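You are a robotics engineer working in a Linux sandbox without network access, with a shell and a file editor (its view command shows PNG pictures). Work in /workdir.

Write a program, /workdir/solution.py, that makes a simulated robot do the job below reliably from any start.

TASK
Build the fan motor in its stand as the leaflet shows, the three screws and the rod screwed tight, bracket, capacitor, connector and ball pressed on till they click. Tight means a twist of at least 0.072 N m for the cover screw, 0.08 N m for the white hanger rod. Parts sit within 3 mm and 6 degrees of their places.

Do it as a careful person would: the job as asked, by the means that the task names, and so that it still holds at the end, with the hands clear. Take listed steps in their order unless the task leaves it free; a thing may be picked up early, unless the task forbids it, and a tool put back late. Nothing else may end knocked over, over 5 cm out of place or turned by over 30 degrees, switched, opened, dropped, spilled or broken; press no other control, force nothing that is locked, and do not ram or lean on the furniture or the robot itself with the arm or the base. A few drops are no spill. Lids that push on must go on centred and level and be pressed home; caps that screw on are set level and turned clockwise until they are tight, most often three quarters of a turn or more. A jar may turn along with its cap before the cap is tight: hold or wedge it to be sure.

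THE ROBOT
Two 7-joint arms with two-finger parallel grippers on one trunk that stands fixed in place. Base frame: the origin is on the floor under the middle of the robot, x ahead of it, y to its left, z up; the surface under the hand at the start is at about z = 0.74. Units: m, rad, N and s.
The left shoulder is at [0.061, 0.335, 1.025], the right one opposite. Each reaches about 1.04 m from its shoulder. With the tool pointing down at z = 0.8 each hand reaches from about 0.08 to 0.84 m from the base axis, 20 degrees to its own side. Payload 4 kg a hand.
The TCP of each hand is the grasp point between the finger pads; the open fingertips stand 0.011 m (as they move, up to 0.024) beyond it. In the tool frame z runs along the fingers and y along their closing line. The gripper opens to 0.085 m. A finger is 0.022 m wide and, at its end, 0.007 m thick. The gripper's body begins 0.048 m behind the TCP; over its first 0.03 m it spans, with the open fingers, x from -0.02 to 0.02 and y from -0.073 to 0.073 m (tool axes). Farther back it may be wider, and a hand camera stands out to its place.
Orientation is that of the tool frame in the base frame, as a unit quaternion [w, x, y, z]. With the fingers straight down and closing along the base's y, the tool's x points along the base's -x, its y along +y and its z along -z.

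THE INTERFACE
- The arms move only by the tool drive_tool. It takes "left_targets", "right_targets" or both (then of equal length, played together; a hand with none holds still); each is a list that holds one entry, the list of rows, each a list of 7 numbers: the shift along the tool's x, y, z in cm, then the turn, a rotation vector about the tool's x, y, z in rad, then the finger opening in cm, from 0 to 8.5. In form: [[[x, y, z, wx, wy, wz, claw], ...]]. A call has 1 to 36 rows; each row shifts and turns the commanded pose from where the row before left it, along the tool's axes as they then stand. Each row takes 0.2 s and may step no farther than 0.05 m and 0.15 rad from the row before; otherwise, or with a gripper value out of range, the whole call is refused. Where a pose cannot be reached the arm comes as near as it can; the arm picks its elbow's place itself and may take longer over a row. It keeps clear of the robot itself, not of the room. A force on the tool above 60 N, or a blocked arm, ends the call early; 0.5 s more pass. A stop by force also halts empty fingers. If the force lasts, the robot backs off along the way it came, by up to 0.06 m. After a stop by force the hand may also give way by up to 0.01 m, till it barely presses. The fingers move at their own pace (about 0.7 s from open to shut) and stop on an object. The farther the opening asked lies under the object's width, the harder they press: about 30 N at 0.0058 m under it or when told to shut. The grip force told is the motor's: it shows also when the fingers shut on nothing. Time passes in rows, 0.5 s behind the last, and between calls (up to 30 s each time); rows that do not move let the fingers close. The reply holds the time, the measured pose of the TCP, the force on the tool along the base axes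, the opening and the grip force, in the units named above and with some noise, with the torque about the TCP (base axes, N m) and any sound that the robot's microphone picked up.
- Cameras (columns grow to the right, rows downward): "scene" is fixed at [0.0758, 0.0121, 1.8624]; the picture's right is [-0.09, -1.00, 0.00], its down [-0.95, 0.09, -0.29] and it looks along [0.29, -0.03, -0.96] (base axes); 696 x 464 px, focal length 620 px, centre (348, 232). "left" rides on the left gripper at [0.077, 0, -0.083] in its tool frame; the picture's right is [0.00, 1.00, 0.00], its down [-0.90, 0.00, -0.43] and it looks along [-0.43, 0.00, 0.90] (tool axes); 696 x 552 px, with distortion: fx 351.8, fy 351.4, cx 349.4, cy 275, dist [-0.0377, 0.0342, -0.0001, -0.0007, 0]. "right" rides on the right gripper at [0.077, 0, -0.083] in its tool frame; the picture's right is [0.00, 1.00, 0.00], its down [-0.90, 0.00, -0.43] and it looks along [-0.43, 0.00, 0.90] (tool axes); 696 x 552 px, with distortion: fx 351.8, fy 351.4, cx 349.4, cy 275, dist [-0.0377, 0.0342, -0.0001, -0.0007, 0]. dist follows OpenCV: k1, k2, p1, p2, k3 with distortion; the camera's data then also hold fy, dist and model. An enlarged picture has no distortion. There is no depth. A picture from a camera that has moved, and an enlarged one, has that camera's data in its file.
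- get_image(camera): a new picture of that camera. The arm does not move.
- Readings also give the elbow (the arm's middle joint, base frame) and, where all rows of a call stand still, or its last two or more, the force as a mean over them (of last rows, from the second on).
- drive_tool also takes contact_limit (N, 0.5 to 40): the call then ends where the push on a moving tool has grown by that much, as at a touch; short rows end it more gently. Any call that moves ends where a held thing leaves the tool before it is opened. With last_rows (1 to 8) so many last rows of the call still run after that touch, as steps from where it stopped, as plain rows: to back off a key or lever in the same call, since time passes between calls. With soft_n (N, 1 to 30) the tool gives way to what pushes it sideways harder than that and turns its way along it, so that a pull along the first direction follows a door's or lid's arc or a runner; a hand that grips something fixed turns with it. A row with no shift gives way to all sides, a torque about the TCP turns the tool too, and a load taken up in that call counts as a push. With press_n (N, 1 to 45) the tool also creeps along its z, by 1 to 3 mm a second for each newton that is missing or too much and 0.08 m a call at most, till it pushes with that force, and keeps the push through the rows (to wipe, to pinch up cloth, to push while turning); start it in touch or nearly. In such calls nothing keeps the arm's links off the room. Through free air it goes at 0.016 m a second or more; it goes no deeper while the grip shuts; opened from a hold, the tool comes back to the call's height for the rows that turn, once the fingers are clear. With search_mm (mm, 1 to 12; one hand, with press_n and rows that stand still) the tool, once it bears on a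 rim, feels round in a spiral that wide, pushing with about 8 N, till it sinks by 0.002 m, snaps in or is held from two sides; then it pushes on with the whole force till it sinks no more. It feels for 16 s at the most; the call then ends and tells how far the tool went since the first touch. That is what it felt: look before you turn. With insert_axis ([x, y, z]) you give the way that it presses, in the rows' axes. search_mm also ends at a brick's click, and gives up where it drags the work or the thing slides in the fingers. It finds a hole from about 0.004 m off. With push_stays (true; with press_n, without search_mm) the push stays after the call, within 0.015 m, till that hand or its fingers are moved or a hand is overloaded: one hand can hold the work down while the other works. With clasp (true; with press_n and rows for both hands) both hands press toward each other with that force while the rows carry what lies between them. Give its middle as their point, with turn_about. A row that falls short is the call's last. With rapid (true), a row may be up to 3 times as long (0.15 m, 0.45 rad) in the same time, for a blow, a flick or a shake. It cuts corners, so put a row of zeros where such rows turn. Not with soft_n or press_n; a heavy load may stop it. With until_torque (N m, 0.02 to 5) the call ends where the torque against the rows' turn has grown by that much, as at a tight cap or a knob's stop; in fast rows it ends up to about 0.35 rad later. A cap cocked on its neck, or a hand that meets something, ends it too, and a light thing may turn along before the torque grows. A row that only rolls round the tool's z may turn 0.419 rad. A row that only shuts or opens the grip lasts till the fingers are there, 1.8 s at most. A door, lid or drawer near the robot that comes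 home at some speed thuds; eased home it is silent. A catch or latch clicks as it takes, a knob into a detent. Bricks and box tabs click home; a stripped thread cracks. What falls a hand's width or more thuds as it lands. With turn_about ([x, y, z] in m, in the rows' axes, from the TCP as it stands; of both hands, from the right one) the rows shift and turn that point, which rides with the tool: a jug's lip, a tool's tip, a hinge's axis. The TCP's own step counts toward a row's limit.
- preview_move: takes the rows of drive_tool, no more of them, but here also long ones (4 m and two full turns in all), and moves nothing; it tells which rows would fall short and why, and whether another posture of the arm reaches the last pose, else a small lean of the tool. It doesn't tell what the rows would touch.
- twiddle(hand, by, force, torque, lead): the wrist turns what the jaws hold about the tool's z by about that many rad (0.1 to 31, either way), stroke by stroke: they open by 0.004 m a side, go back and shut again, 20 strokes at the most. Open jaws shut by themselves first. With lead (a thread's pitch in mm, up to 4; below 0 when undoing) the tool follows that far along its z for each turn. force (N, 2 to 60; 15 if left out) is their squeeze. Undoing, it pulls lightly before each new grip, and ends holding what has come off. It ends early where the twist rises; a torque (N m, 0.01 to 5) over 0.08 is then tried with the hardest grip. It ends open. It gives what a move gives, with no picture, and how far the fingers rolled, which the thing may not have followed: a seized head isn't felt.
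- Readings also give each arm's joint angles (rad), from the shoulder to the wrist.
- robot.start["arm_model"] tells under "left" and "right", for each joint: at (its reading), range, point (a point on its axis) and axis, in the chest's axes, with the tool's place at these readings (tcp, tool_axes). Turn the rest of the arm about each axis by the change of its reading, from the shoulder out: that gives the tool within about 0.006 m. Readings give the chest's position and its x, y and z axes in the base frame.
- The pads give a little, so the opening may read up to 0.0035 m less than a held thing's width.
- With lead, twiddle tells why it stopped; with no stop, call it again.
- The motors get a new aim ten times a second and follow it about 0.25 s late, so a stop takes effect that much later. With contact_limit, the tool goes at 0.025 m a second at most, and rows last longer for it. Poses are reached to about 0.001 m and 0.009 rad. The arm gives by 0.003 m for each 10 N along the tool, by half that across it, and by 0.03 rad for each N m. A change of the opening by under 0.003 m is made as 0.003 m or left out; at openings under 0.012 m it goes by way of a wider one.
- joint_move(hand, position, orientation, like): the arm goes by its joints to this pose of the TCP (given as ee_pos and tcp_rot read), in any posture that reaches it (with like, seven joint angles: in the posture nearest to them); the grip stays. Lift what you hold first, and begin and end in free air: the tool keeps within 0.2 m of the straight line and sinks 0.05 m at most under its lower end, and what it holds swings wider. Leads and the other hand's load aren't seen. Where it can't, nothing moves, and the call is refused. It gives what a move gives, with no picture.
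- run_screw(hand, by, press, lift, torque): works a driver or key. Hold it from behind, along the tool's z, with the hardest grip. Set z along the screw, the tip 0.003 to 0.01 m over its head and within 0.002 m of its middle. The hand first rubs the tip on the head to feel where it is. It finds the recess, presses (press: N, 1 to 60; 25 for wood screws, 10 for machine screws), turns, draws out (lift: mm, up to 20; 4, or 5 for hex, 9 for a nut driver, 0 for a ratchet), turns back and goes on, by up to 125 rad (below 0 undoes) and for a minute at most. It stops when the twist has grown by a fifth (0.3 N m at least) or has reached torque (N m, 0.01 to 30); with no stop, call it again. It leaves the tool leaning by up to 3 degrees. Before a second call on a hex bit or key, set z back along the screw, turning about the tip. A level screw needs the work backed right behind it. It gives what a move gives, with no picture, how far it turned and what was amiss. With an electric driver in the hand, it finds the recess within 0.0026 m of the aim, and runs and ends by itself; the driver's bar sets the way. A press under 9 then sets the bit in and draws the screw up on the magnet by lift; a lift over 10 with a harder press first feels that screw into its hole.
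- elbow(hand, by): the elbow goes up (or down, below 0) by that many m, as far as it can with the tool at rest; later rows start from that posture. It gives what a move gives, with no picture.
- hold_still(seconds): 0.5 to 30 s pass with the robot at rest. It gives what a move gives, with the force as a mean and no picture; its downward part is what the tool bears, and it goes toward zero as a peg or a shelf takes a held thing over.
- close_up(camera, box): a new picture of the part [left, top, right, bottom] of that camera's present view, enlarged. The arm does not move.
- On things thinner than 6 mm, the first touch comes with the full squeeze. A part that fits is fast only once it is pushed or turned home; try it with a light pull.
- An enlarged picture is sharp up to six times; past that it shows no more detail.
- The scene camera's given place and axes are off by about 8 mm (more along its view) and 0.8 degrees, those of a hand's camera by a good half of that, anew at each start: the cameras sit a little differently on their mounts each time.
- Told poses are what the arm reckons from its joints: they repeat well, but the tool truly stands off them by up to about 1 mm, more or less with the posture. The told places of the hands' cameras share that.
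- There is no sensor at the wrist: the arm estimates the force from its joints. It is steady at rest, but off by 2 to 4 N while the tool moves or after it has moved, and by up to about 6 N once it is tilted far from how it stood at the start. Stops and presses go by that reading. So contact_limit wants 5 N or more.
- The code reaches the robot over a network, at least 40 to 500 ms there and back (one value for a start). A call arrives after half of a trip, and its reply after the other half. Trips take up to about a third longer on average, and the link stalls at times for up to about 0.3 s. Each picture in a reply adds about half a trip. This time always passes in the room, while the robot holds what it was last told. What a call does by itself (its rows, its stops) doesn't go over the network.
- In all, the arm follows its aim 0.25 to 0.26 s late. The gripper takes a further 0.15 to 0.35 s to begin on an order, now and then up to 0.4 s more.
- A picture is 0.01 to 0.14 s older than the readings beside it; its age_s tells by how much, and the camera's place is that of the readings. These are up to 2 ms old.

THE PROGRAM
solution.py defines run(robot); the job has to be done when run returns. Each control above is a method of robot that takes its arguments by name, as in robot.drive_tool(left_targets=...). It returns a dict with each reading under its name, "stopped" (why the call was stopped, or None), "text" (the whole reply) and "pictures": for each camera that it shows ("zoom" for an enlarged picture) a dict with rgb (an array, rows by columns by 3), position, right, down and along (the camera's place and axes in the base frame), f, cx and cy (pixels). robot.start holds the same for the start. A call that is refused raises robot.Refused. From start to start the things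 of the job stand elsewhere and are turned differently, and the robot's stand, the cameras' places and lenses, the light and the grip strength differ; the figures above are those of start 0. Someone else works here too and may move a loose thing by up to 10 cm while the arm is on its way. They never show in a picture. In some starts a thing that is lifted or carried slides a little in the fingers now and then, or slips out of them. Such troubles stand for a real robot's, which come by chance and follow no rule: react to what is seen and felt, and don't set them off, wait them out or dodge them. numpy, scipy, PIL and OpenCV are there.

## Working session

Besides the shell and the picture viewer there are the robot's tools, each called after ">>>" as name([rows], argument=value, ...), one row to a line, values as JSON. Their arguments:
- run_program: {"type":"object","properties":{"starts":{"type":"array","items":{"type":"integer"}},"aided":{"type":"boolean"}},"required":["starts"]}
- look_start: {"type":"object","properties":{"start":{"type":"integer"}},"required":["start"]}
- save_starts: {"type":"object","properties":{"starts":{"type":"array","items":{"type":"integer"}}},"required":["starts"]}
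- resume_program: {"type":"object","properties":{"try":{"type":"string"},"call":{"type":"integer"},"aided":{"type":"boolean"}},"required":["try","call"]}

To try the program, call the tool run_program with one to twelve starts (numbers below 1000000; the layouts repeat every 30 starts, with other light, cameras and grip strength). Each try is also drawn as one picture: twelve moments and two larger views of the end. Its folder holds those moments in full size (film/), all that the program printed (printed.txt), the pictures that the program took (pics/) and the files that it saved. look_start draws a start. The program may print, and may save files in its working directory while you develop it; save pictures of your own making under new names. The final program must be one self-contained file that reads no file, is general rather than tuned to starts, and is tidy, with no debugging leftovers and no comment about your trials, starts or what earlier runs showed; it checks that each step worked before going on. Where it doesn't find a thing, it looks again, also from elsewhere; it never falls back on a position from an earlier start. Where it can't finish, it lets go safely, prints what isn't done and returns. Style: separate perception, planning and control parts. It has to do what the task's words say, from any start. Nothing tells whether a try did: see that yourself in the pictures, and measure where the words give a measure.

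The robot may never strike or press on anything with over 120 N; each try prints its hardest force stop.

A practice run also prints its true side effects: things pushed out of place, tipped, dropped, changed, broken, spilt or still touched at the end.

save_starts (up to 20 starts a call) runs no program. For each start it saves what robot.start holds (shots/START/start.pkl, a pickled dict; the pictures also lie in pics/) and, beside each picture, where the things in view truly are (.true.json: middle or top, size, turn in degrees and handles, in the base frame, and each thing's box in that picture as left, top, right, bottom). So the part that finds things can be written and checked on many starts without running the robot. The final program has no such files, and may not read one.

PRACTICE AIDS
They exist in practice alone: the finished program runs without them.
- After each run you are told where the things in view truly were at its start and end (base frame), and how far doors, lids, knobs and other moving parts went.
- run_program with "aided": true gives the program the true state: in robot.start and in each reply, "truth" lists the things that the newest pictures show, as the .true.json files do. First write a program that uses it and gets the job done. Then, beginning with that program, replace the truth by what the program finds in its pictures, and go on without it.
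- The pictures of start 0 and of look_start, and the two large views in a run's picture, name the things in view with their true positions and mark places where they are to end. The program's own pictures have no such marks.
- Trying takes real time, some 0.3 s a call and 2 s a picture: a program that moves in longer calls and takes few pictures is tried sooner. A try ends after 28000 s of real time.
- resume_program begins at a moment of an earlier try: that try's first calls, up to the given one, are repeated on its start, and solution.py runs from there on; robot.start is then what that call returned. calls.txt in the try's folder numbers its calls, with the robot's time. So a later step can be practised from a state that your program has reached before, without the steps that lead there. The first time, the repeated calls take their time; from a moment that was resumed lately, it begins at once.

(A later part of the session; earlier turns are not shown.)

```bash
cd /workdir && cat src/g_job.py | sed -n 1,420p
```

```text
# ======================================================================================
# Control: the job
# ======================================================================================

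OVERTRAVEL = 8 * MM     # the arm gives, so it has to aim this far past a thing to feel it
MISSING = -3 * MM       # fingertips that get this far below a seated part's top have found no part
SCREW_TWIST = 0.072     # N m
CALIBRATION_VIEWS = ((0, 0.28, 10), (0, 0.23, 32), (-1.2, 0.2, 12), (1.2, 0.2, 12),     # roll, distance, slant
                     (-0.7, 0.23, 26), (0.7, 0.23, 26), (0, 0.19, 14))
SEARCH = ([0, 0] + [0.6 * MM * heading(k * np.pi / 2) for k in (0, 2, 1, 3)]            # offsets for trying a hole
          + [1.3 * MM * heading(k + 0.5) for k in range(6)])


class Job:
    """Builds the motor."""

    def __init__(self, robot):
        self.link, self.scene = Link(robot), Scene()
        self.hands = Hand(self.link, 'left'), Hand(self.link, 'right')
        self.post_hands(0.0, 0.36)
        self.steps, self.done = leaflet_steps(), []
        self.lost, self.mistaken = [], []       # parts that have gone astray; sightings that were not borne out
        self.setbacks = 0

    def whim(self, hand, tool):
        """A cost by chance for each way to hold a hand. It changes and grows with the setbacks in a step."""
        leanings = np.random.default_rng([self.setbacks, hand.side + 1]).uniform(-1, 1, (3, 3))
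        return 0.25 * self.setbacks * (1 + np.sin(2 * np.sum(leanings * tool.R) + 3 * leanings[0, 0]))

    # ---- Getting about ----

    def other(self, hand):
        return self.hands[hand is self.hands[0]]

    def post_hands(self, middle, aside):
        """Gives the hands their places to wait, that far to both sides of a y."""
        for hand in self.hands:
            place = np.array([0.33, middle + aside * hand.side, WAITING_HEIGHT])
            hand.home = pointing_down(place, hand.arm.azimuth(place))
            self.other(hand).arm.neighbour = hand.arm.bones(hand.arm.posture(hand.home))

    def by_nearness(self):
        return sorted(self.hands, key=lambda hand: length(hand.aim.p - self.scene.motor.p))

    def obstacles(self, hand):
        other = self.other(hand)
        return [*self.scene.things, other.body, other.forearm, *([other.carried] if other.load else [])]

    def travel(self, hand, goal, rest=0):
        if hand.twisted:
            place = np.array([0.33, hand.home.p[1] - 0.2 * hand.side, 1.12])
            with contextlib.suppress(Failure):
                self.rise(hand)
                hand.untwist(pointing_down(place, hand.arm.azimuth(place)))
        floor = self.scene.bench + BOARD_HEIGHT
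        for pose in route(hand.arm, hand.aim, goal, hand.outline, self.obstacles(hand), floor)[:-1]:
            hand.move(pose, tolerance=20 * MM)
        hand.move(goal, rest=rest)

    def rise(self, hand):
        """Takes a hand up far enough for a move by the joints."""
        hand.move(hand.arm.drawn_in(hand.aim.shifted(Z * max(1.12 - hand.aim.p[2], 0))), tolerance=0.1)

    def park(self, hand):
        """Sends a hand to its place; if no straight way leads there, up and then by the joints. An upper arm
        that has turned on the way is turned back."""
        try:
            if length(hand.aim.p - hand.home.p) > 0.01:
                self.travel(hand, hand.home)
        except Failure:
            self.rise(hand)
            hand.swing_to(hand.home)
        if abs(hand.reading('joint angles')[2]) > 0.8:
            with contextlib.suppress(Failure):
                hand.swing_to(hand.home)

    def look(self, hand, point, radius=0.06, distance=0.19, slant=12, bearing=None):
        self.park(self.other(hand))
        bearing = hand.arm.azimuth(point) if bearing is None else bearing
        tool = plan_look(hand.arm, hand.outline, self.obstacles(hand), point, distance, slant * DEG, bearing)
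        self.travel(hand, tool, 2)
        return hand.picture(point, radius)

    def look_twice(self, hand, thing, bearing=None):
        """Two close views of a thing, at different slants."""
        size = thing.shape.size
        hand.spread()
        views = [self.look(hand, thing.middle, max(0.06, 1.2 * size), 0.17 + 1.3 * size, slant, bearing)
                 for slant in (12, 32)]
        for view in views:
            view.explain(self.scene.near(thing.middle, 0.1, but=thing))
        return views

    # ---- Finding things ----

    def set_up(self):
        for hand in self.hands[::-1]:
            if self.scene.motor is None:
                hand.swing_to(hand.home)
        self.find_motor(self.hands[0])
        for hand in self.hands:
            self.calibrate(hand)
        self.scene.fixtures = [Thing(LEAFLET, self.scene.motor @ LEAFLET_PLACE)]
        self.note(self.survey([step.shape for step in self.steps] + [STRIP, DRIVER]))

    def find_motor(self, hand):
        for x, y in (0.44, 0.1), (0.36, 0.1), (0.4, -0.1), (0.44, 0.3):
            spot = np.array([x, y, 1.12])
            self.travel(hand, leaning(pointing_down(spot, 0), np.pi, 0.3, spot), 2)
            stand = find_stand(hand.picture(np.array([x + 0.06, y - 0.02, BENCH_TOP]), 0.22), BENCH_TOP)
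            if stand:
                return self.note_motor(upright([*stand.p[:2], BENCH_TOP + RIM_HEIGHT], stand.yaw))
        raise Failure('the stand is not to be seen')

    def note_motor(self, pose):
        self.scene.motor, self.scene.built['lower cover'] = pose, Thing(LOWER_COVER, pose)
        for hand in self.hands:
            hand.arm.wall = pose.p[1] - WALL_DISTANCE
        self.post_hands(pose.p[1], 0.51)

    def calibrate(self, hand):
        """Finds how the hand's camera sits, from four views of the stand that agree and a touch on its plate."""
        motor, sights = self.scene.motor, []
        for roll, distance, slant in CALIBRATION_VIEWS:
            with contextlib.suppress(Failure):
                view = self.look(hand, motor.p, 0.1, distance, slant, hand.arm.azimuth(motor.p) + roll)
                stand = find_stand(view, self.scene.bench, (motor.p, 25 * MM))
                sights += [(view, stand)] if stand else []
            best = min(itertools.combinations(sights, 4), key=lambda some: calibrate(some)[2], default=sights)
            if len(best) == 4 and calibrate(best)[2] < 0.7 * MM:
                break
        if len(best) < 3:
            raise Failure(f'the {hand.name} camera does not make out the stand')
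        plate = calibrate(best)[1] @ np.array([-0.09, 0, PLATE_HEIGHT - RIM_HEIGHT])
        hand.camera_error, seen, _ = calibrate(best, self.feel_height(hand, plate) + RIM_HEIGHT - PLATE_HEIGHT)
        hand.white = white_of(best)
        if hand is self.hands[0]:
            self.note_motor(seen)
        else:
            hand.bias, hand.aim = hand.bias + motor.p - seen.p, hand.aim.shifted(motor.p - seen.p)

    def feel_height(self, hand, point):
        hand.set_claw(0)
        over = pointing_down(point + Z * 0.075, hand.arm.azimuth(point))
        self.travel(hand, over)
        hand.move(over.shifted(-Z * 0.035))
        self.sink(hand, over.shifted(-Z * 0.07))
        height = hand.pose.p[2] - finger_length(0) + 0.3 * MM
        hand.move(over)
        hand.set_claw(0.06)
        return height

    def sink(self, hand, goal):
        """Goes down gently to the goal, or till the tool bears on something. Gives the way that was left."""
        for _ in range(4):
            before = hand.aim.p[2]
            touched = hand.feel(goal)
            self.check_load(hand)
            if not touched or before - hand.aim.p[2] < 1.2 * MM or hand.aim.p[2] - goal.p[2] < MM:
                break
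        return hand.pose.p[2] - goal.p[2]

    def overview(self, hand, point, distance=0.345):
        """A view from high up, in a list; or an empty list where the hand cannot get to."""
        hand.spread()
        with contextlib.suppress(Failure):
            return [self.look(hand, np.r_[point[:2], self.scene.bench + BOARD_HEIGHT], 0.39 * distance, distance, 10)]
        return []

    def hand_for(self, point):
        return self.hands[int(point[1] < self.scene.motor.p[1])]

    def survey(self, shapes, xs=(-0.1, 0.11), ys=(0.19, 0.39)):
        """Looks over the bench on both sides of the stand for things of these shapes."""
        views = [view for hand in self.hands[::-1] for row, y in enumerate(ys) for x in (xs[::-1] if row % 2 else xs)
                 for view in self.overview(hand, self.scene.motor.p + [x, y * hand.side, 0])]
        return self.recognise(views, shapes)

    def known(self, shapes):
        """What is not to be taken for things of these shapes."""
        return self.scene.things + [thing for thing in self.mistaken if thing.shape in shapes]

    def recognise(self, views, shapes):
        return recognise(views, shapes, self.scene.motor, self.known(shapes))

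    def unseen(self):
        """The shapes of the parts that are neither built in nor known to lie about."""
        needed = Counter(step.shape for step in self.steps if step.name not in self.scene.built)
        return list((needed - Counter(thing.shape for thing in self.scene.loose)).elements())

    def note(self, things):
        for thing in things:
            (self.scene.fixtures if thing.shape in (STRIP, DRIVER) else self.scene.loose).append(thing)

    def search(self, shape, point=None):
        """Looks for a thing that is missing: first near the point where it was, then everywhere."""
        def nearby():
            hand = self.hand_for(point)
            return self.recognise(self.overview(hand, point, 0.36) + self.overview(hand, point, 0.23), [shape])

        def on_stand():
            hand, motor = self.by_nearness()[0], self.scene.motor
            hand.spread()
            views = [self.look(hand, motor.p, 0.11, 0.29, 16, hand.arm.azimuth(motor.p) + roll) for roll in (-1.3, 1.3)]
            return find_on_stand(views, shape, motor, self.known([shape]))

        everywhere = functools.partial(self.survey, [shape])
        closely = functools.partial(self.survey, [shape], (-0.19, 0, 0.18), (0.07, 0.27, 0.47))
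        if point is None:
            looks = closely, on_stand, everywhere
        elif self.scene.over_stand(point):
            looks = on_stand, nearby, everywhere, closely
        else:
            looks = nearby, everywhere, on_stand, closely
        for look in looks:
            found = look()
            if found:
                return self.note(found)
        self.mistaken.clear()

    def examine(self, hand, thing):
        """Measures a loose thing from close by. Gives it anew, with the ground that it rests on."""
        shape, bench = thing.shape, self.scene.bench
        wish = hand.arm.azimuth(thing.middle) + (0, 1, -1)[self.setbacks % 3]
        views = self.look_twice(hand, thing, open_side(thing, self.scene.near(thing.middle, 0.05, but=thing), wish))
        self.scene.loose.remove(thing)
        seen = self.locate(thing, views)
        if not seen:
            self.search(shape, thing.middle)
            self.mistaken.append(thing)
            raise Failure(f'the {shape.name} was not where it had been seen')
        seen = self.oriented(hand, seen, views)
        self.scene.loose.append(seen)
        self.note(stray for stray in self.recognise(views, self.unseen()) if stray.quality > FAIR_QUALITY)
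        if self.scene.over_stand(thing.middle):
            return seen, Level(bench + PLATE_HEIGHT)
        return seen, Ground(views[0], seen.middle, bench)

    def locate(self, thing, views):
        """A loose thing as close views show it, or None if they do not."""
        if not self.scene.over_stand(thing.middle):
            return measure(thing, views, self.scene.bench, self.scene.things)
        seen = perched(thing.shape, thing.pose, views)
        return seen if seen.quality > FAIR_QUALITY else None

    def oriented(self, hand, thing, views):
        """Settles what a thing's outline leaves open: which ear is its first, or which face its top. A box that may
        have tumbled is looked at from two more sides for that."""
        shape, pose = thing.shape, thing.pose
        if shape is UPPER_COVER:
            return Thing(shape, first_ear_ahead(pose), thing.quality)
        if shape not in (CAPACITOR, CONNECTOR):
            return thing
        telling = thing.stance == UPRIGHT or (shape is CAPACITOR and thing.stance == FALLEN)
        if self.setbacks or not telling or thing.quality < GOOD_QUALITY:
            for side in -1, 1:
                views = views + self.look_twice(hand, thing, bearing_of(pose.R @ (Y + Z) * side))
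            thing = self.locate(thing, views) or thing
        elif thing.stance == UPRIGHT:
            return thing
        return (turned_by_its_print if shape is CAPACITOR else turned_by_its_contacts)(thing, views)

    # ---- Taking things ----

    def fetch(self, step):
        """Gets the step's part into a hand that can put it in. Gives that hand."""
        for attempt in range(5):
            thing = self.choose_part(step.shape)
            hand = self.hand_for(thing.middle)
            thing, ground = self.examine(hand, thing)
            awkward = thing.stance != UPRIGHT and attempt == 0 and self.setbacks % 3 == 2
            grasp, purpose = self.choose_grasp(self.hands, thing, ground, step, awkward)
            if grasp and grasp.hand is not hand:
                hand = grasp.hand
                thing, ground = self.examine(hand, thing)
                grasp, purpose = self.choose_grasp([hand], thing, ground, step, awkward)
            if not grasp:
                self.dislodge(hand, thing, ground)
                continue
            self.pick(grasp, thing)
            if purpose == 'work':
                return hand
            if purpose == 'pass':
                return self.pass_over(hand, step)
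            self.lay_down(hand, step, purpose == 'right')
        raise Failure(f'the {step.shape.name} offers no hold')

    def choose_part(self, shape):
        """The loose part of that shape that is easiest to take."""
        def trouble(thing):
            return thing.pose.tilt - 20 * room(thing.skin, self.scene.near(thing.middle, 0.05, but=thing))

        if not any(thing.shape is shape for thing in self.scene.loose):
            strips = (thing.middle for thing in self.scene.fixtures if thing.shape is STRIP and shape is SCREW)
            self.search(shape, next(strips, None))
        things = [thing for thing in self.scene.loose if thing.shape is shape]
        if not things:
            raise Failure(f'no {shape.name} is to be found')
        return sorted(things, key=trouble)[self.setbacks // 3 % len(things)]

    def useful_grasp(self, hands, thing, ground, step):
        """A grasp with which to put the thing in, to pass it to the other hand or to right it; with that purpose."""
        def working(grasp):
            cost, tool = self.setting(grasp.hand, step, grasp.tool.inv() @ thing.pose, grasp.width, step.entry)
            return cost if tool else None

        def passing(grasp):
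            grips = taking_grips(thing.shape, thing.pose.inv() @ grasp.tool, grasp.width)
            return next((cost for cost, _, _ in grips), None)

        if thing.stance == UPRIGHT:
            purpose, sequel = 'work', working
        elif thing.stance in (FALLEN, ON_END) and thing.shape is not SCREW:
            purpose, sequel = 'right', functools.partial(cost_of_righting, thing=thing)
        elif thing.stance == FALLEN and overhangs(thing, ground):
            return None
        else:
            purpose, sequel = 'pass', passing
            _, grip, width = min(tool_poses(WORKING_HOLDS[thing.shape], Pose()), key=lambda option: option[0])
            hands = [hand for hand in hands if self.setting(self.other(hand), step, grip.inv(), width, step.entry)[1]]
        holds = USEFUL_HOLDS[thing.stance][thing.shape]
        grasp = plan_grasp(hands, thing, holds, self.scene, ground, sequel, self.whim)
        return grasp and (grasp, purpose)

    def choose_grasp(self, hands, thing, ground, step, awkward):
        """A useful grasp; or, if there is none or the thing has proved to lie awkwardly, one with which to shift it."""
        choice = not awkward and self.useful_grasp(hands, thing, ground, step)
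        if choice:
            return choice
        holds = SHIFTING_HOLDS.get((thing.shape, thing.stance), []) + USEFUL_HOLDS[thing.stance][thing.shape]
        sequel = functools.partial(cost_of_shifting, thing=thing)
        return plan_grasp(hands, thing, holds, self.scene, ground, sequel, self.whim), 'shift'

    def dislodge(self, hand, thing, ground):
        """Moves a thing that offers no hold with the shut fingertips."""
        hand.set_claw(0)
        on_its_head = thing.shape is SCREW and thing.stance == OVERTURNED
        way = self.tip_over(hand, thing) if on_its_head else self.drag(hand, thing, ground)
        hand.move(hand.aim.shifted(Z * 0.035))
        self.scene.loose.remove(thing)
        self.scene.loose.append(Thing(thing.shape, thing.pose.shifted(way / 2)))

    def drag(self, hand, thing, ground):
        """Draws a thing out from between its neighbours, under the fingertips. Gives the way that they went."""
        tool, way = plan_drag(hand, thing, self.scene, ground, self.whim)
        self.travel(hand, tool.shifted(Z * 0.035))
        self.sink(hand, tool.shifted(-Z * OVERTRAVEL))
        hand.push(5, np.linspace(0 * Z, way, 13))
        return way

    def tip_over(self, hand, screw):
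        """Lays a screw that stands on its head on its side. Gives the way that the fingertips went."""
        start, end = plan_tipping(hand, screw, self.scene, self.whim)
        self.travel(hand, start.shifted(Z * 0.035))
        self.sink(hand, start)
        hand.feel(end)
        return end.p - start.p

    def pick(self, grasp, thing):
        hand, tool, width, opening = grasp
        over = above(tool, thing)
        hand.set_claw(opening)
        self.travel(hand, over, 2)
        view = hand.picture(thing.middle, max(0.05, 1.2 * thing.shape.size))
        view.explain(self.scene.near(thing.middle, 0.1, but=thing))
        seen = fit(thing.shape, thing.pose, [view], 1.5 * MM, LEVEL)
        if view.edge_score(thing.shape, seen)[0] < 0.15 or length(seen.p - thing.pose.p) > 3 * MM:
            raise Failure(f'the {thing.shape.name} has moved')
        to_the_floor = tool.p[2] - finger_length(width) - thing.skin[:, 2].min() < 1.2 * MM
        beyond = 3 * MM * to_the_floor
        if self.sink(hand, tool.shifted(-Z * beyond)) > beyond + 2.5 * MM:
            hand.move(over)
            raise Failure(f'the fingers met something at the {thing.shape.name}')
        hand.set_claw(0)
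        if thing.shape is SCREW and thing.stance == FALLEN:     # it swings round between the pads
            width = min(width, max(hand.opening, 4 * MM) + MM)
        if not hand.holds(width):
            hand.set_claw(opening)
            hand.move(over)
            raise Failure(f'the fingers missed the {thing.shape.name}')
        slip = (hand.pose.inv() @ tool.p) * [1, 0, not to_the_floor]
        hand.load = Load(thing.shape, (tool.inv() @ thing.pose).shifted(slip), width, thing.footing.inv() @ thing.pose)
        self.scene.loose.remove(thing)
        hand.move(over, 15 * MM)
        self.check_load(hand)

    def check_load(self, hand):
        if hand.load and not hand.holds(hand.load.width):
            raise Failure(f'the {hand.load.shape.name} has slipped from the fingers')

    def regard(self, hand):
        """Finds how the held part sits in the fingers, with the other hand's camera looking on from the side.
        Gives the view of the holding hand."""
        part, watcher, views = hand.carried, self.other(hand), []
        radius = max(0.045, 1.15 * part.shape.size)
        watcher.spread()
        with contextlib.suppress(Failure):
            beside = plan_side_look(watcher.arm, watcher.outline, self.obstacles(watcher), part, hand.body, hand.arm)
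            self.travel(watcher, beside, 2)
            views.append(watcher.picture(part.middle, radius, [hand.body]))
        self.park(watcher)
        views.insert(0, hand.picture(part.pose.p, radius))
        self.check_load(hand)
        hand.load = hand.load._replace(pose=hand.pose.inv() @ held_pose(hand.carried, hand.pose, views))
        return views[0]

    def pass_over(self, giver, step):
        """Hands a part that is held by its foot to the other hand, which takes it by its top."""
        def fits(grip, width):
            return self.setting(taker, step, grip.inv(), width, step.entry)[1]

        taker, shape = self.other(giver), step.shape
        meeting = plan_meeting(giver, taker, self.scene, fits, self.whim)
        if not meeting:
            raise Failure(f'the hands cannot meet to pass the {shape.name}')
        showing, grip, width = meeting
        self.travel(giver, showing, 2)
        taker.spread()
```

```bash
cd /workdir && cat src/g_job.py | sed -n 420,800p
```

```text
        taker.spread()
        views = []
        for pose in backed_off(giver.carried.pose @ grip):
            (taker.move if views else functools.partial(self.travel, taker))(pose, rest=2)
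            views.append(taker.picture(giver.carried.middle, 0.055, [giver.body]))
        seen = spot(shape, giver.carried.pose, views, 4.5 * MM, swings(giver.pose.R[:, 1]))
        self.check_load(giver)
        if seen.quality < LEAST_QUALITY:
            raise Failure(f'the {taker.name} camera does not make out the {shape.name}')
        taking = seen.pose @ grip
        taker.set_claw(width + 9 * MM)
        taker.move(taking @ Pose(-Z * 0.015))
        taker.feel(taking)
        slip = (taker.pose.inv() @ taking.p) * [1, 0, 1]
        taker.set_claw(0)
        if not taker.holds(width) or slip[2] > 2.5 * MM:
            taker.set_claw(width + 9 * MM)
            taker.back_off(0.05)
            raise Failure(f'the {taker.name} hand missed the {shape.name}')
        giver.set_claw(giver.load.width + 8 * MM)
        giver.load, taker.load = None, Load(shape, grip.inv().shifted(slip), width, Pose())
        giver.back_off(0.05)
        self.park(giver)
        return taker

    def lay_down(self, hand, step, righted=False):
        """Puts the held part down, upright or as it lay, where it can be taken up again in a better way."""
        self.park(self.other(hand))
        resting = Pose() if righted else hand.load.resting
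        boards = Level(self.scene.bench + BOARD_HEIGHT)
        tool = plan_laying(hand, resting, self.scene, lambda thing: self.useful_grasp(self.hands, thing, boards, step))
        self.travel(hand, tool.shifted(Z * 0.03))
        self.sink(hand, tool.shifted(-Z * 12 * MM))
        self.scene.loose.append(hand.carried)
        self.let_go(hand)

    def let_go(self, hand):
        thing, width = hand.carried, hand.load.width
        hand.load = None
        hand.set_claw(width + 8 * MM)
        hand.move(above(hand.aim, thing), 15 * MM)

    # ---- Putting things in ----

    def setting(self, hand, step, carried, width, slack, now=None):
        return plan_setting(hand.arm, carried, width + 8 * MM, seat_of(step, self.scene), self.scene.things,
                            rise_of(step), slack * MM, 1 if step.shape is UPPER_COVER else step.shape.turns, now)

    def aligned(self, hand, step, now):
        """The tool pose with the held part on its seat."""
        for slack in step.entry, step.drop:
            tool = self.setting(hand, step, hand.load.pose, hand.load.width, slack, now)[1]
            if tool:
                return tool
        raise Failure(f'the {step.name} cannot be put in as it is held')

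    def put_in(self, hand, step):
        """Lowers the held part onto its seat; where it does not enter, looks again and tries beside.
        Gives how far above its seat it has stopped."""
        rise, mouth, tool = rise_of(step), np.array([*step.offset[:2], step.mouth]) * MM, None
        for offset in SEARCH:
            tool = self.aligned(hand, step, tool)
            if length(tool.shifted(Z * rise).p - hand.aim.p) > 2 * MM:
                self.travel(hand, tool.shifted(Z * rise), 2)
            view = self.regard(hand)
            view.hands = [*view.hands, hand.carried]
            self.remeasure(step.mate, [view], mouth, 0.6 * step.shape.size + 6 * MM)
            tool = self.aligned(hand, step, tool)
            hand.move(tool.shifted(offset + Z * (depth_of(step) + 8 * MM)))
            height = self.lower(hand, step, tool.shifted(offset - Z * OVERTRAVEL))
            if height < step.drop * MM:
                return height
            hand.move(hand.aim.shifted(Z * (rise - height)), rest=2)
        raise Failure(f'the {step.name} does not go in')

    def lower(self, hand, step, goal):
        """Lowers the held part, and wriggles it where it has entered but sticks. The collar may have to draw
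        the shaft to the middle of the upper cover. Gives the height above the seat."""
        self.sink(hand, goal)
        for stir in 1.5 * MM, 2.5 * MM:
            height = self.height_over_seat(hand, step)
            if step.entry * MM < height < depth_of(step) - 3 * MM:
                centre = self.scene.built['upper cover'] if step.shape is COLLAR and height < 6 * MM else hand.carried
                hand.push(8, stirring(stir, (centre.pose.p - hand.carried.pose.p) * [1, 1, 0]))
                self.check_load(hand)
        return self.height_over_seat(hand, step)

    def height_over_seat(self, hand, step):
        return hand.carried.pose.p[2] - seat_of(step, self.scene).p[2]

    def remeasure(self, name, views, mouth=None, radius=0.0, sweep=6 * DEG):
        """Fits a part of the motor anew, and last by its edges round the mouth that another part is to enter."""
        thing = self.scene.built[name]
        for view in views:
            view.explain(self.scene.near(thing.middle, 0.1, but=thing))
        if thing.shape in (UPPER_COVER, BRACKET):
            pose = fit(thing.shape, turned_round(thing, views, sweep), views, MM, BUILT_IN)
        else:
            pose = fit(thing.shape, thing.pose, views, 1.5 * MM, BUILT_IN)
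        if radius:
            pose = fit(thing.shape.detail(mouth, radius), pose, views, 0.8 * MM, REFINED)
        self.scene.built[name] = Thing(thing.shape, pose)

    def follow_shaft(self):
        """The shaft leans this way and that as parts go on. Finds its tip anew if it has moved far."""
        stator, hand = self.scene.built['stator'], self.by_nearness()[0]
        hand.spread()
        views = [self.look(hand, stator.pose @ (Z * 0.085), slant=slant) for slant in (12, 32)]
        for view in views:
            view.explain(self.scene.near(stator.middle, 0.1, but=stator))
        pose = moved_aside(SHAFT, stator.pose, views, 6 * MM, 0.4 * MM)
        if length(pose.p - stator.pose.p) > 1.5 * MM and evidence(SHAFT, pose, views) > LEAST_QUALITY:
            self.scene.built['stator'] = Thing(STATOR, pose)

    def press(self, hand, forces):
        """Pushes down, harder and harder, till something snaps or slides."""
        start = hand.pose.p[2]
        for force in forces:
            if not self.link.snapped and start - hand.pose.p[2] < 5 * MM:
                hand.push(force)

    def gauge(self, step, then=None, within=np.inf):
        """Feels with the fingertips how far a part stands above its seat; if asked, after doing something to it,
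        provided it is there and within that height."""
        hand, tool, opening, rise = plan_push(self.by_nearness(), step, self.scene)
        self.park(self.other(hand))
        hand.set_claw(opening)
        self.travel(hand, tool.shifted(Z * rise))
        height = self.sink(hand, tool.shifted(-Z * OVERTRAVEL)) - OVERTRAVEL
        if then and MISSING < height < within:
            then(hand)
            hand.move(hand.aim.shifted(Z * 3 * MM))
            height = self.sink(hand, tool.shifted(-Z * OVERTRAVEL)) - OVERTRAVEL
        hand.move(tool.shifted(Z * rise))
        return height

    def inspect(self, step):
        """Makes sure that a part is on its seat: by sight, and by touch where a doubt remains."""
        sure = self.scene.built[step.name].quality > 0
        views = self.look_twice(self.by_nearness()[0], self.scene.built[step.name])
        self.remeasure(step.name, views, sweep=60 * DEG)
        seated = looks_seated(self.scene.built[step.name], views)
        if step.shape in PUSHES and not (sure and seated):
            height = self.gauge(step, lambda hand: hand.push(10, stirring(MM)))
            if abs(height) > 2.2 * MM:
                self.unbuild(step, height)
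        elif not seated:
            self.unbuild(step, 0.0)

    def square_cover(self, step):
        """Where the upper cover sits turned, pinches one of its ears together with the ear beneath it."""
        for allowed in 0.4 * DEG, DEG, 1.3 * DEG:
            self.inspect(step)
            upper, lower = (self.scene.built[name].pose for name in (step.name, step.mate))
            twist = abs(wrap(upper.yaw - lower.yaw, EAR_ANGLES[1]))
            if twist < allowed:
                return
            if twist > 14 * DEG:
                break
            hand, tool = plan_squaring(self.by_nearness(), lower)
            self.park(self.other(hand))
            opening = EAR_WIDTH + 2 * twist * EAR_RADIUS + 14 * MM
            hand.set_claw(opening)
            self.travel(hand, tool.shifted(Z * 0.035))
            if self.sink(hand, tool) < 1.5 * MM:
                hand.set_claw(0)
                hand.set_claw(opening)
            hand.move(tool.shifted(Z * 0.035))
        self.unbuild(step, 0.0)

    def unbuild(self, step, height):
        """Takes note that a part is not on its seat after all, but at that height or missing."""
        thing = Thing(step.shape, self.scene.built.pop(step.name).pose.shifted(Z * height))
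        (self.scene.loose if height > MISSING else self.lost).append(thing)
        raise Failure(f'the {step.name} is not on its seat')

    def snap_home(self, step):
        if not self.link.snapped:
            height = self.gauge(step, lambda hand: self.press(hand, (22, 32, 42)), step.entry * MM)
            if not (self.link.snapped or MISSING < height < MM):
                self.unbuild(step, height)

    # ---- Screwing ----

    def tighten_screw(self, step):
        """Turns a screw till its head stands still in the slipping pads, and then makes sure of its twist."""
        screw, height = self.scene.built[step.name].pose, self.gauge(step)
        if not MISSING < height < step.entry * MM:
            self.unbuild(step, height)
        hand, offset, first, middle, last = plan_screw_strokes(self.by_nearness(), screw, self.scene.motor)
        self.park(self.other(hand))
        hand.set_claw(16 * MM)
        look = functools.partial(self.look, hand, screw.p + Z * 0.02, 0.03, 0.16, 8, middle)
        for turns in [max(height + MM, 0) / SCREW_PITCH + 0.2] + [0.9] * 5:
            self.wind_screw(hand, functools.partial(screw_tool, screw, offset), first, last, turns)
            before = look()
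            before.explain([self.scene.built[step.mate]])
            screw = moved_aside(SCREW, screw, [before], 2.5 * MM, 0.25 * MM)
            nip = functools.partial(self.nip_screw, hand, functools.partial(screw_tool, screw, 0.6 * offset), middle)
            if nip(8) and likeness(screw, before, look()) > 0.9:
                for _ in range(4):
                    nip(32)
                if self.try_screw(hand, screw, middle) and self.gauge(step) < 1.2 * MM:
                    return
            hand.set_claw(16 * MM)
        height = self.gauge(step)
        if not MISSING < height < 3 * MM:
            self.unbuild(step, height)
        raise Failure(f'the {step.name} does not come tight')

    def wind_screw(self, hand, tool_at, first, last, turns):
        """Runs a screw down in long strokes, till the turns are made or the head slips from the pads."""
        forth = [tool_at(bearing, 0.3 * MM) for bearing in np.linspace(first, last, 11)]
        back = [tool_at(bearing, 3 * MM) for bearing in np.linspace(last, first, 9)]
        self.travel(hand, tool_at(first, 0.02))
        self.sink(hand, back[-1])
        for stroke in range(int(turns * 2 * np.pi / (first - last)) + 1):
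            if hand.play([*back[:9 * (stroke > 0)], forth[0], 0.0, *forth[1:], 16 * MM], rapid=True):
                hand.set_claw(16 * MM)
                break
            hand.raise_elbow()
        hand.move(hand.aim.shifted(Z * 0.015))

    def nip_screw(self, hand, tool_at, middle, rows):
        """An eighth of a turn with a deep grip, in so many rows. Tells whether the pads kept hold of the head."""
        stroke = [tool_at(middle + angle, -0.5 * MM) for angle in np.linspace(0.4, -0.4, rows + 1)]
        self.travel(hand, stroke[0].shifted(Z * 0.015))
        self.sink(hand, stroke[0])
        hand.play([0.0, *stroke[1:]])
        held = hand.opening > 7.8 * MM
        hand.set_claw(16 * MM)
        hand.move(hand.aim.shifted(Z * 0.015))
        return held

    def try_screw(self, hand, screw, middle):
        """Tells whether a screw stands up to the twist that is asked for; to more, if the pads can give more."""
        tool = screw_tool(screw, 0, middle + 0.17, -0.3 * MM)
        for share in 1.25, 1.12, 1.04, 1.01:
            hand.move(tool.shifted(Z * 0.015))
            self.sink(hand, tool)
            firm = hand.twiddle(0.35, share * SCREW_TWIST)
            hand.set_claw(16 * MM)
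            hand.move(hand.aim.shifted(Z * 0.015))
            if firm:
                return True
        return False

    def tighten_rod(self, step):
        rod, tight = self.scene.built[step.name].pose, False
        bracket = upright(self.scene.built['bracket'].pose.p, self.scene.motor.yaw)
        for _ in range(4):
            height = self.gauge(step)
            if not MISSING < height < step.entry * MM:
                self.unbuild(step, height)
            if tight and height < 1.5 * MM:
                return
            turner, turning, holder, holding = plan_rod_turning(self.hands, rod, bracket, self.scene.things)
            self.park(turner)
            holder.set_claw(56 * MM)
            self.travel(holder, holding @ Pose(-Z * 0.05))
            holder.feel(holding, 10)
            holder.set_claw(0)
            tight = self.turn_rod(turner, turning, height)
            self.park(turner)
            holder.set_claw(56 * MM)
            holder.move(holding @ Pose(-Z * 0.05))
        raise Failure('the rod does not come tight')

    def turn_rod(self, hand, turning, height):
        """Runs the rod nearly down in long strokes, and then turns it till the twist rises. Tells whether it did."""
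        rolls = [turning @ upright((0, 0, 0), roll) for roll in np.linspace(-2.5, 2.5, 13)]
        advance = ROD_PITCH * 5 / (2 * np.pi)
        hand.set_claw(32 * MM)
        self.travel(hand, rolls[0].shifted(Z * 0.05))
        self.sink(hand, rolls[0])
        strokes = int((height - 0.6 * MM) / advance)
        for stroke in range(strokes):
            forth = [pose.shifted(-Z * advance * (stroke + k / 12)) for k, pose in enumerate(rolls)]
            back = [pose.shifted(-Z * advance * (stroke + 1)) for pose in rolls[::-1]]
            if hand.play([0.0, *forth[1:], 32 * MM, *back[1:7 if stroke == strokes - 1 else 13]], rapid=True):
                break
        tight = any(hand.twiddle(6.0, 0.15, ROD_PITCH) for _ in range(3))
        hand.set_claw(32 * MM)
        hand.move(hand.aim.shifted(Z * 0.06))
        return tight

    # ---- The steps ----

    def place(self, step):
        if step.mate == 'stator':
            self.follow_shaft()
        hand = self.fetch(step)
        self.link.snapped = False
        height = self.put_in(hand, step)
        if step.finish == 'snap':
            self.press(hand, (20, 30))
        self.scene.built[step.name] = Thing(step.shape, seat_of(step, self.scene), float(height < step.entry * MM))
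        self.let_go(hand)

    def recover(self, step):
        """Gets both hands free after something has failed, and finds what has been lost. A part that has
        slipped right over its seat may have fallen into place."""
        if any(hand.load for hand in self.hands):
            self.link.act('hold_still', seconds=1.5)
        for hand in self.hands:
            dropped = hand.load and not hand.holds(hand.load.width) and hand.carried
            if dropped:
                hand.load, seat = None, seat_of(step, self.scene)
                if length((dropped.pose.p - seat.p)[:2]) < 5 * MM:
                    self.scene.built[step.name] = Thing(step.shape, seat, 0)
                else:
                    self.lost.append(dropped)
            if not hand.load and hand.opening > hand.claw + 2 * MM:
                hand.set_claw(hand.opening + 8 * MM)
            if dropped:
                hand.back_off(0.04)
        for hand in self.hands:
            if hand.load:
                self.lay_down(hand, step)
        while self.lost:
            thing = self.lost.pop()
            self.search(thing.shape, thing.middle)

    def work(self, step):
        finish = {'snap': self.snap_home, 'square': self.square_cover,
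                  'tighten screw': self.tighten_screw, 'tighten rod': self.tighten_rod}
        self.recover(step)
        if step.name == 'screw 1' and self.setbacks % 3 == 2:
            self.square_cover(self.done[-1])
        if step.name not in self.scene.built:
            self.place(step)
        if step.finish:
            finish[step.finish](step)
        if step.shape not in (SCREW, UPPER_COVER):
            self.inspect(step)

    def persist(self, name, action, most):
        """Tries an action till it works out."""
        for setbacks in range(most):
            self.setbacks = setbacks
            try:
                return action()
            except (Failure, ValueError, IndexError, cv2.error) as failure:
                print(f'{name}: {failure}')
        raise Failure(f'giving up at the {name}')

    def build(self):
        self.persist('first look', self.set_up, 3)
        for step in self.steps:
            self.link.snapped = False
            self.persist(step.name, functools.partial(self.work, step), 16)
            self.done.append(step)

    def withdraw(self):
        """Sets down what is still held, and takes both hands clear."""
        for hand in self.hands:
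            with contextlib.suppress(Failure):
                if hand.load:
                    self.sink(hand, hand.aim.shifted(Z * (self.scene.bench - hand.carried.skin[:, 2].min())))
                    self.let_go(hand)
            with contextlib.suppress(Failure):
                self.park(hand)


def run(robot):
    job = Job(robot)
    try:
        job.build()
    except Failure as failure:
        print(f'{failure}; not done: {", ".join(step.name for step in job.steps if step not in job.done)}')
    job.withdraw()
```

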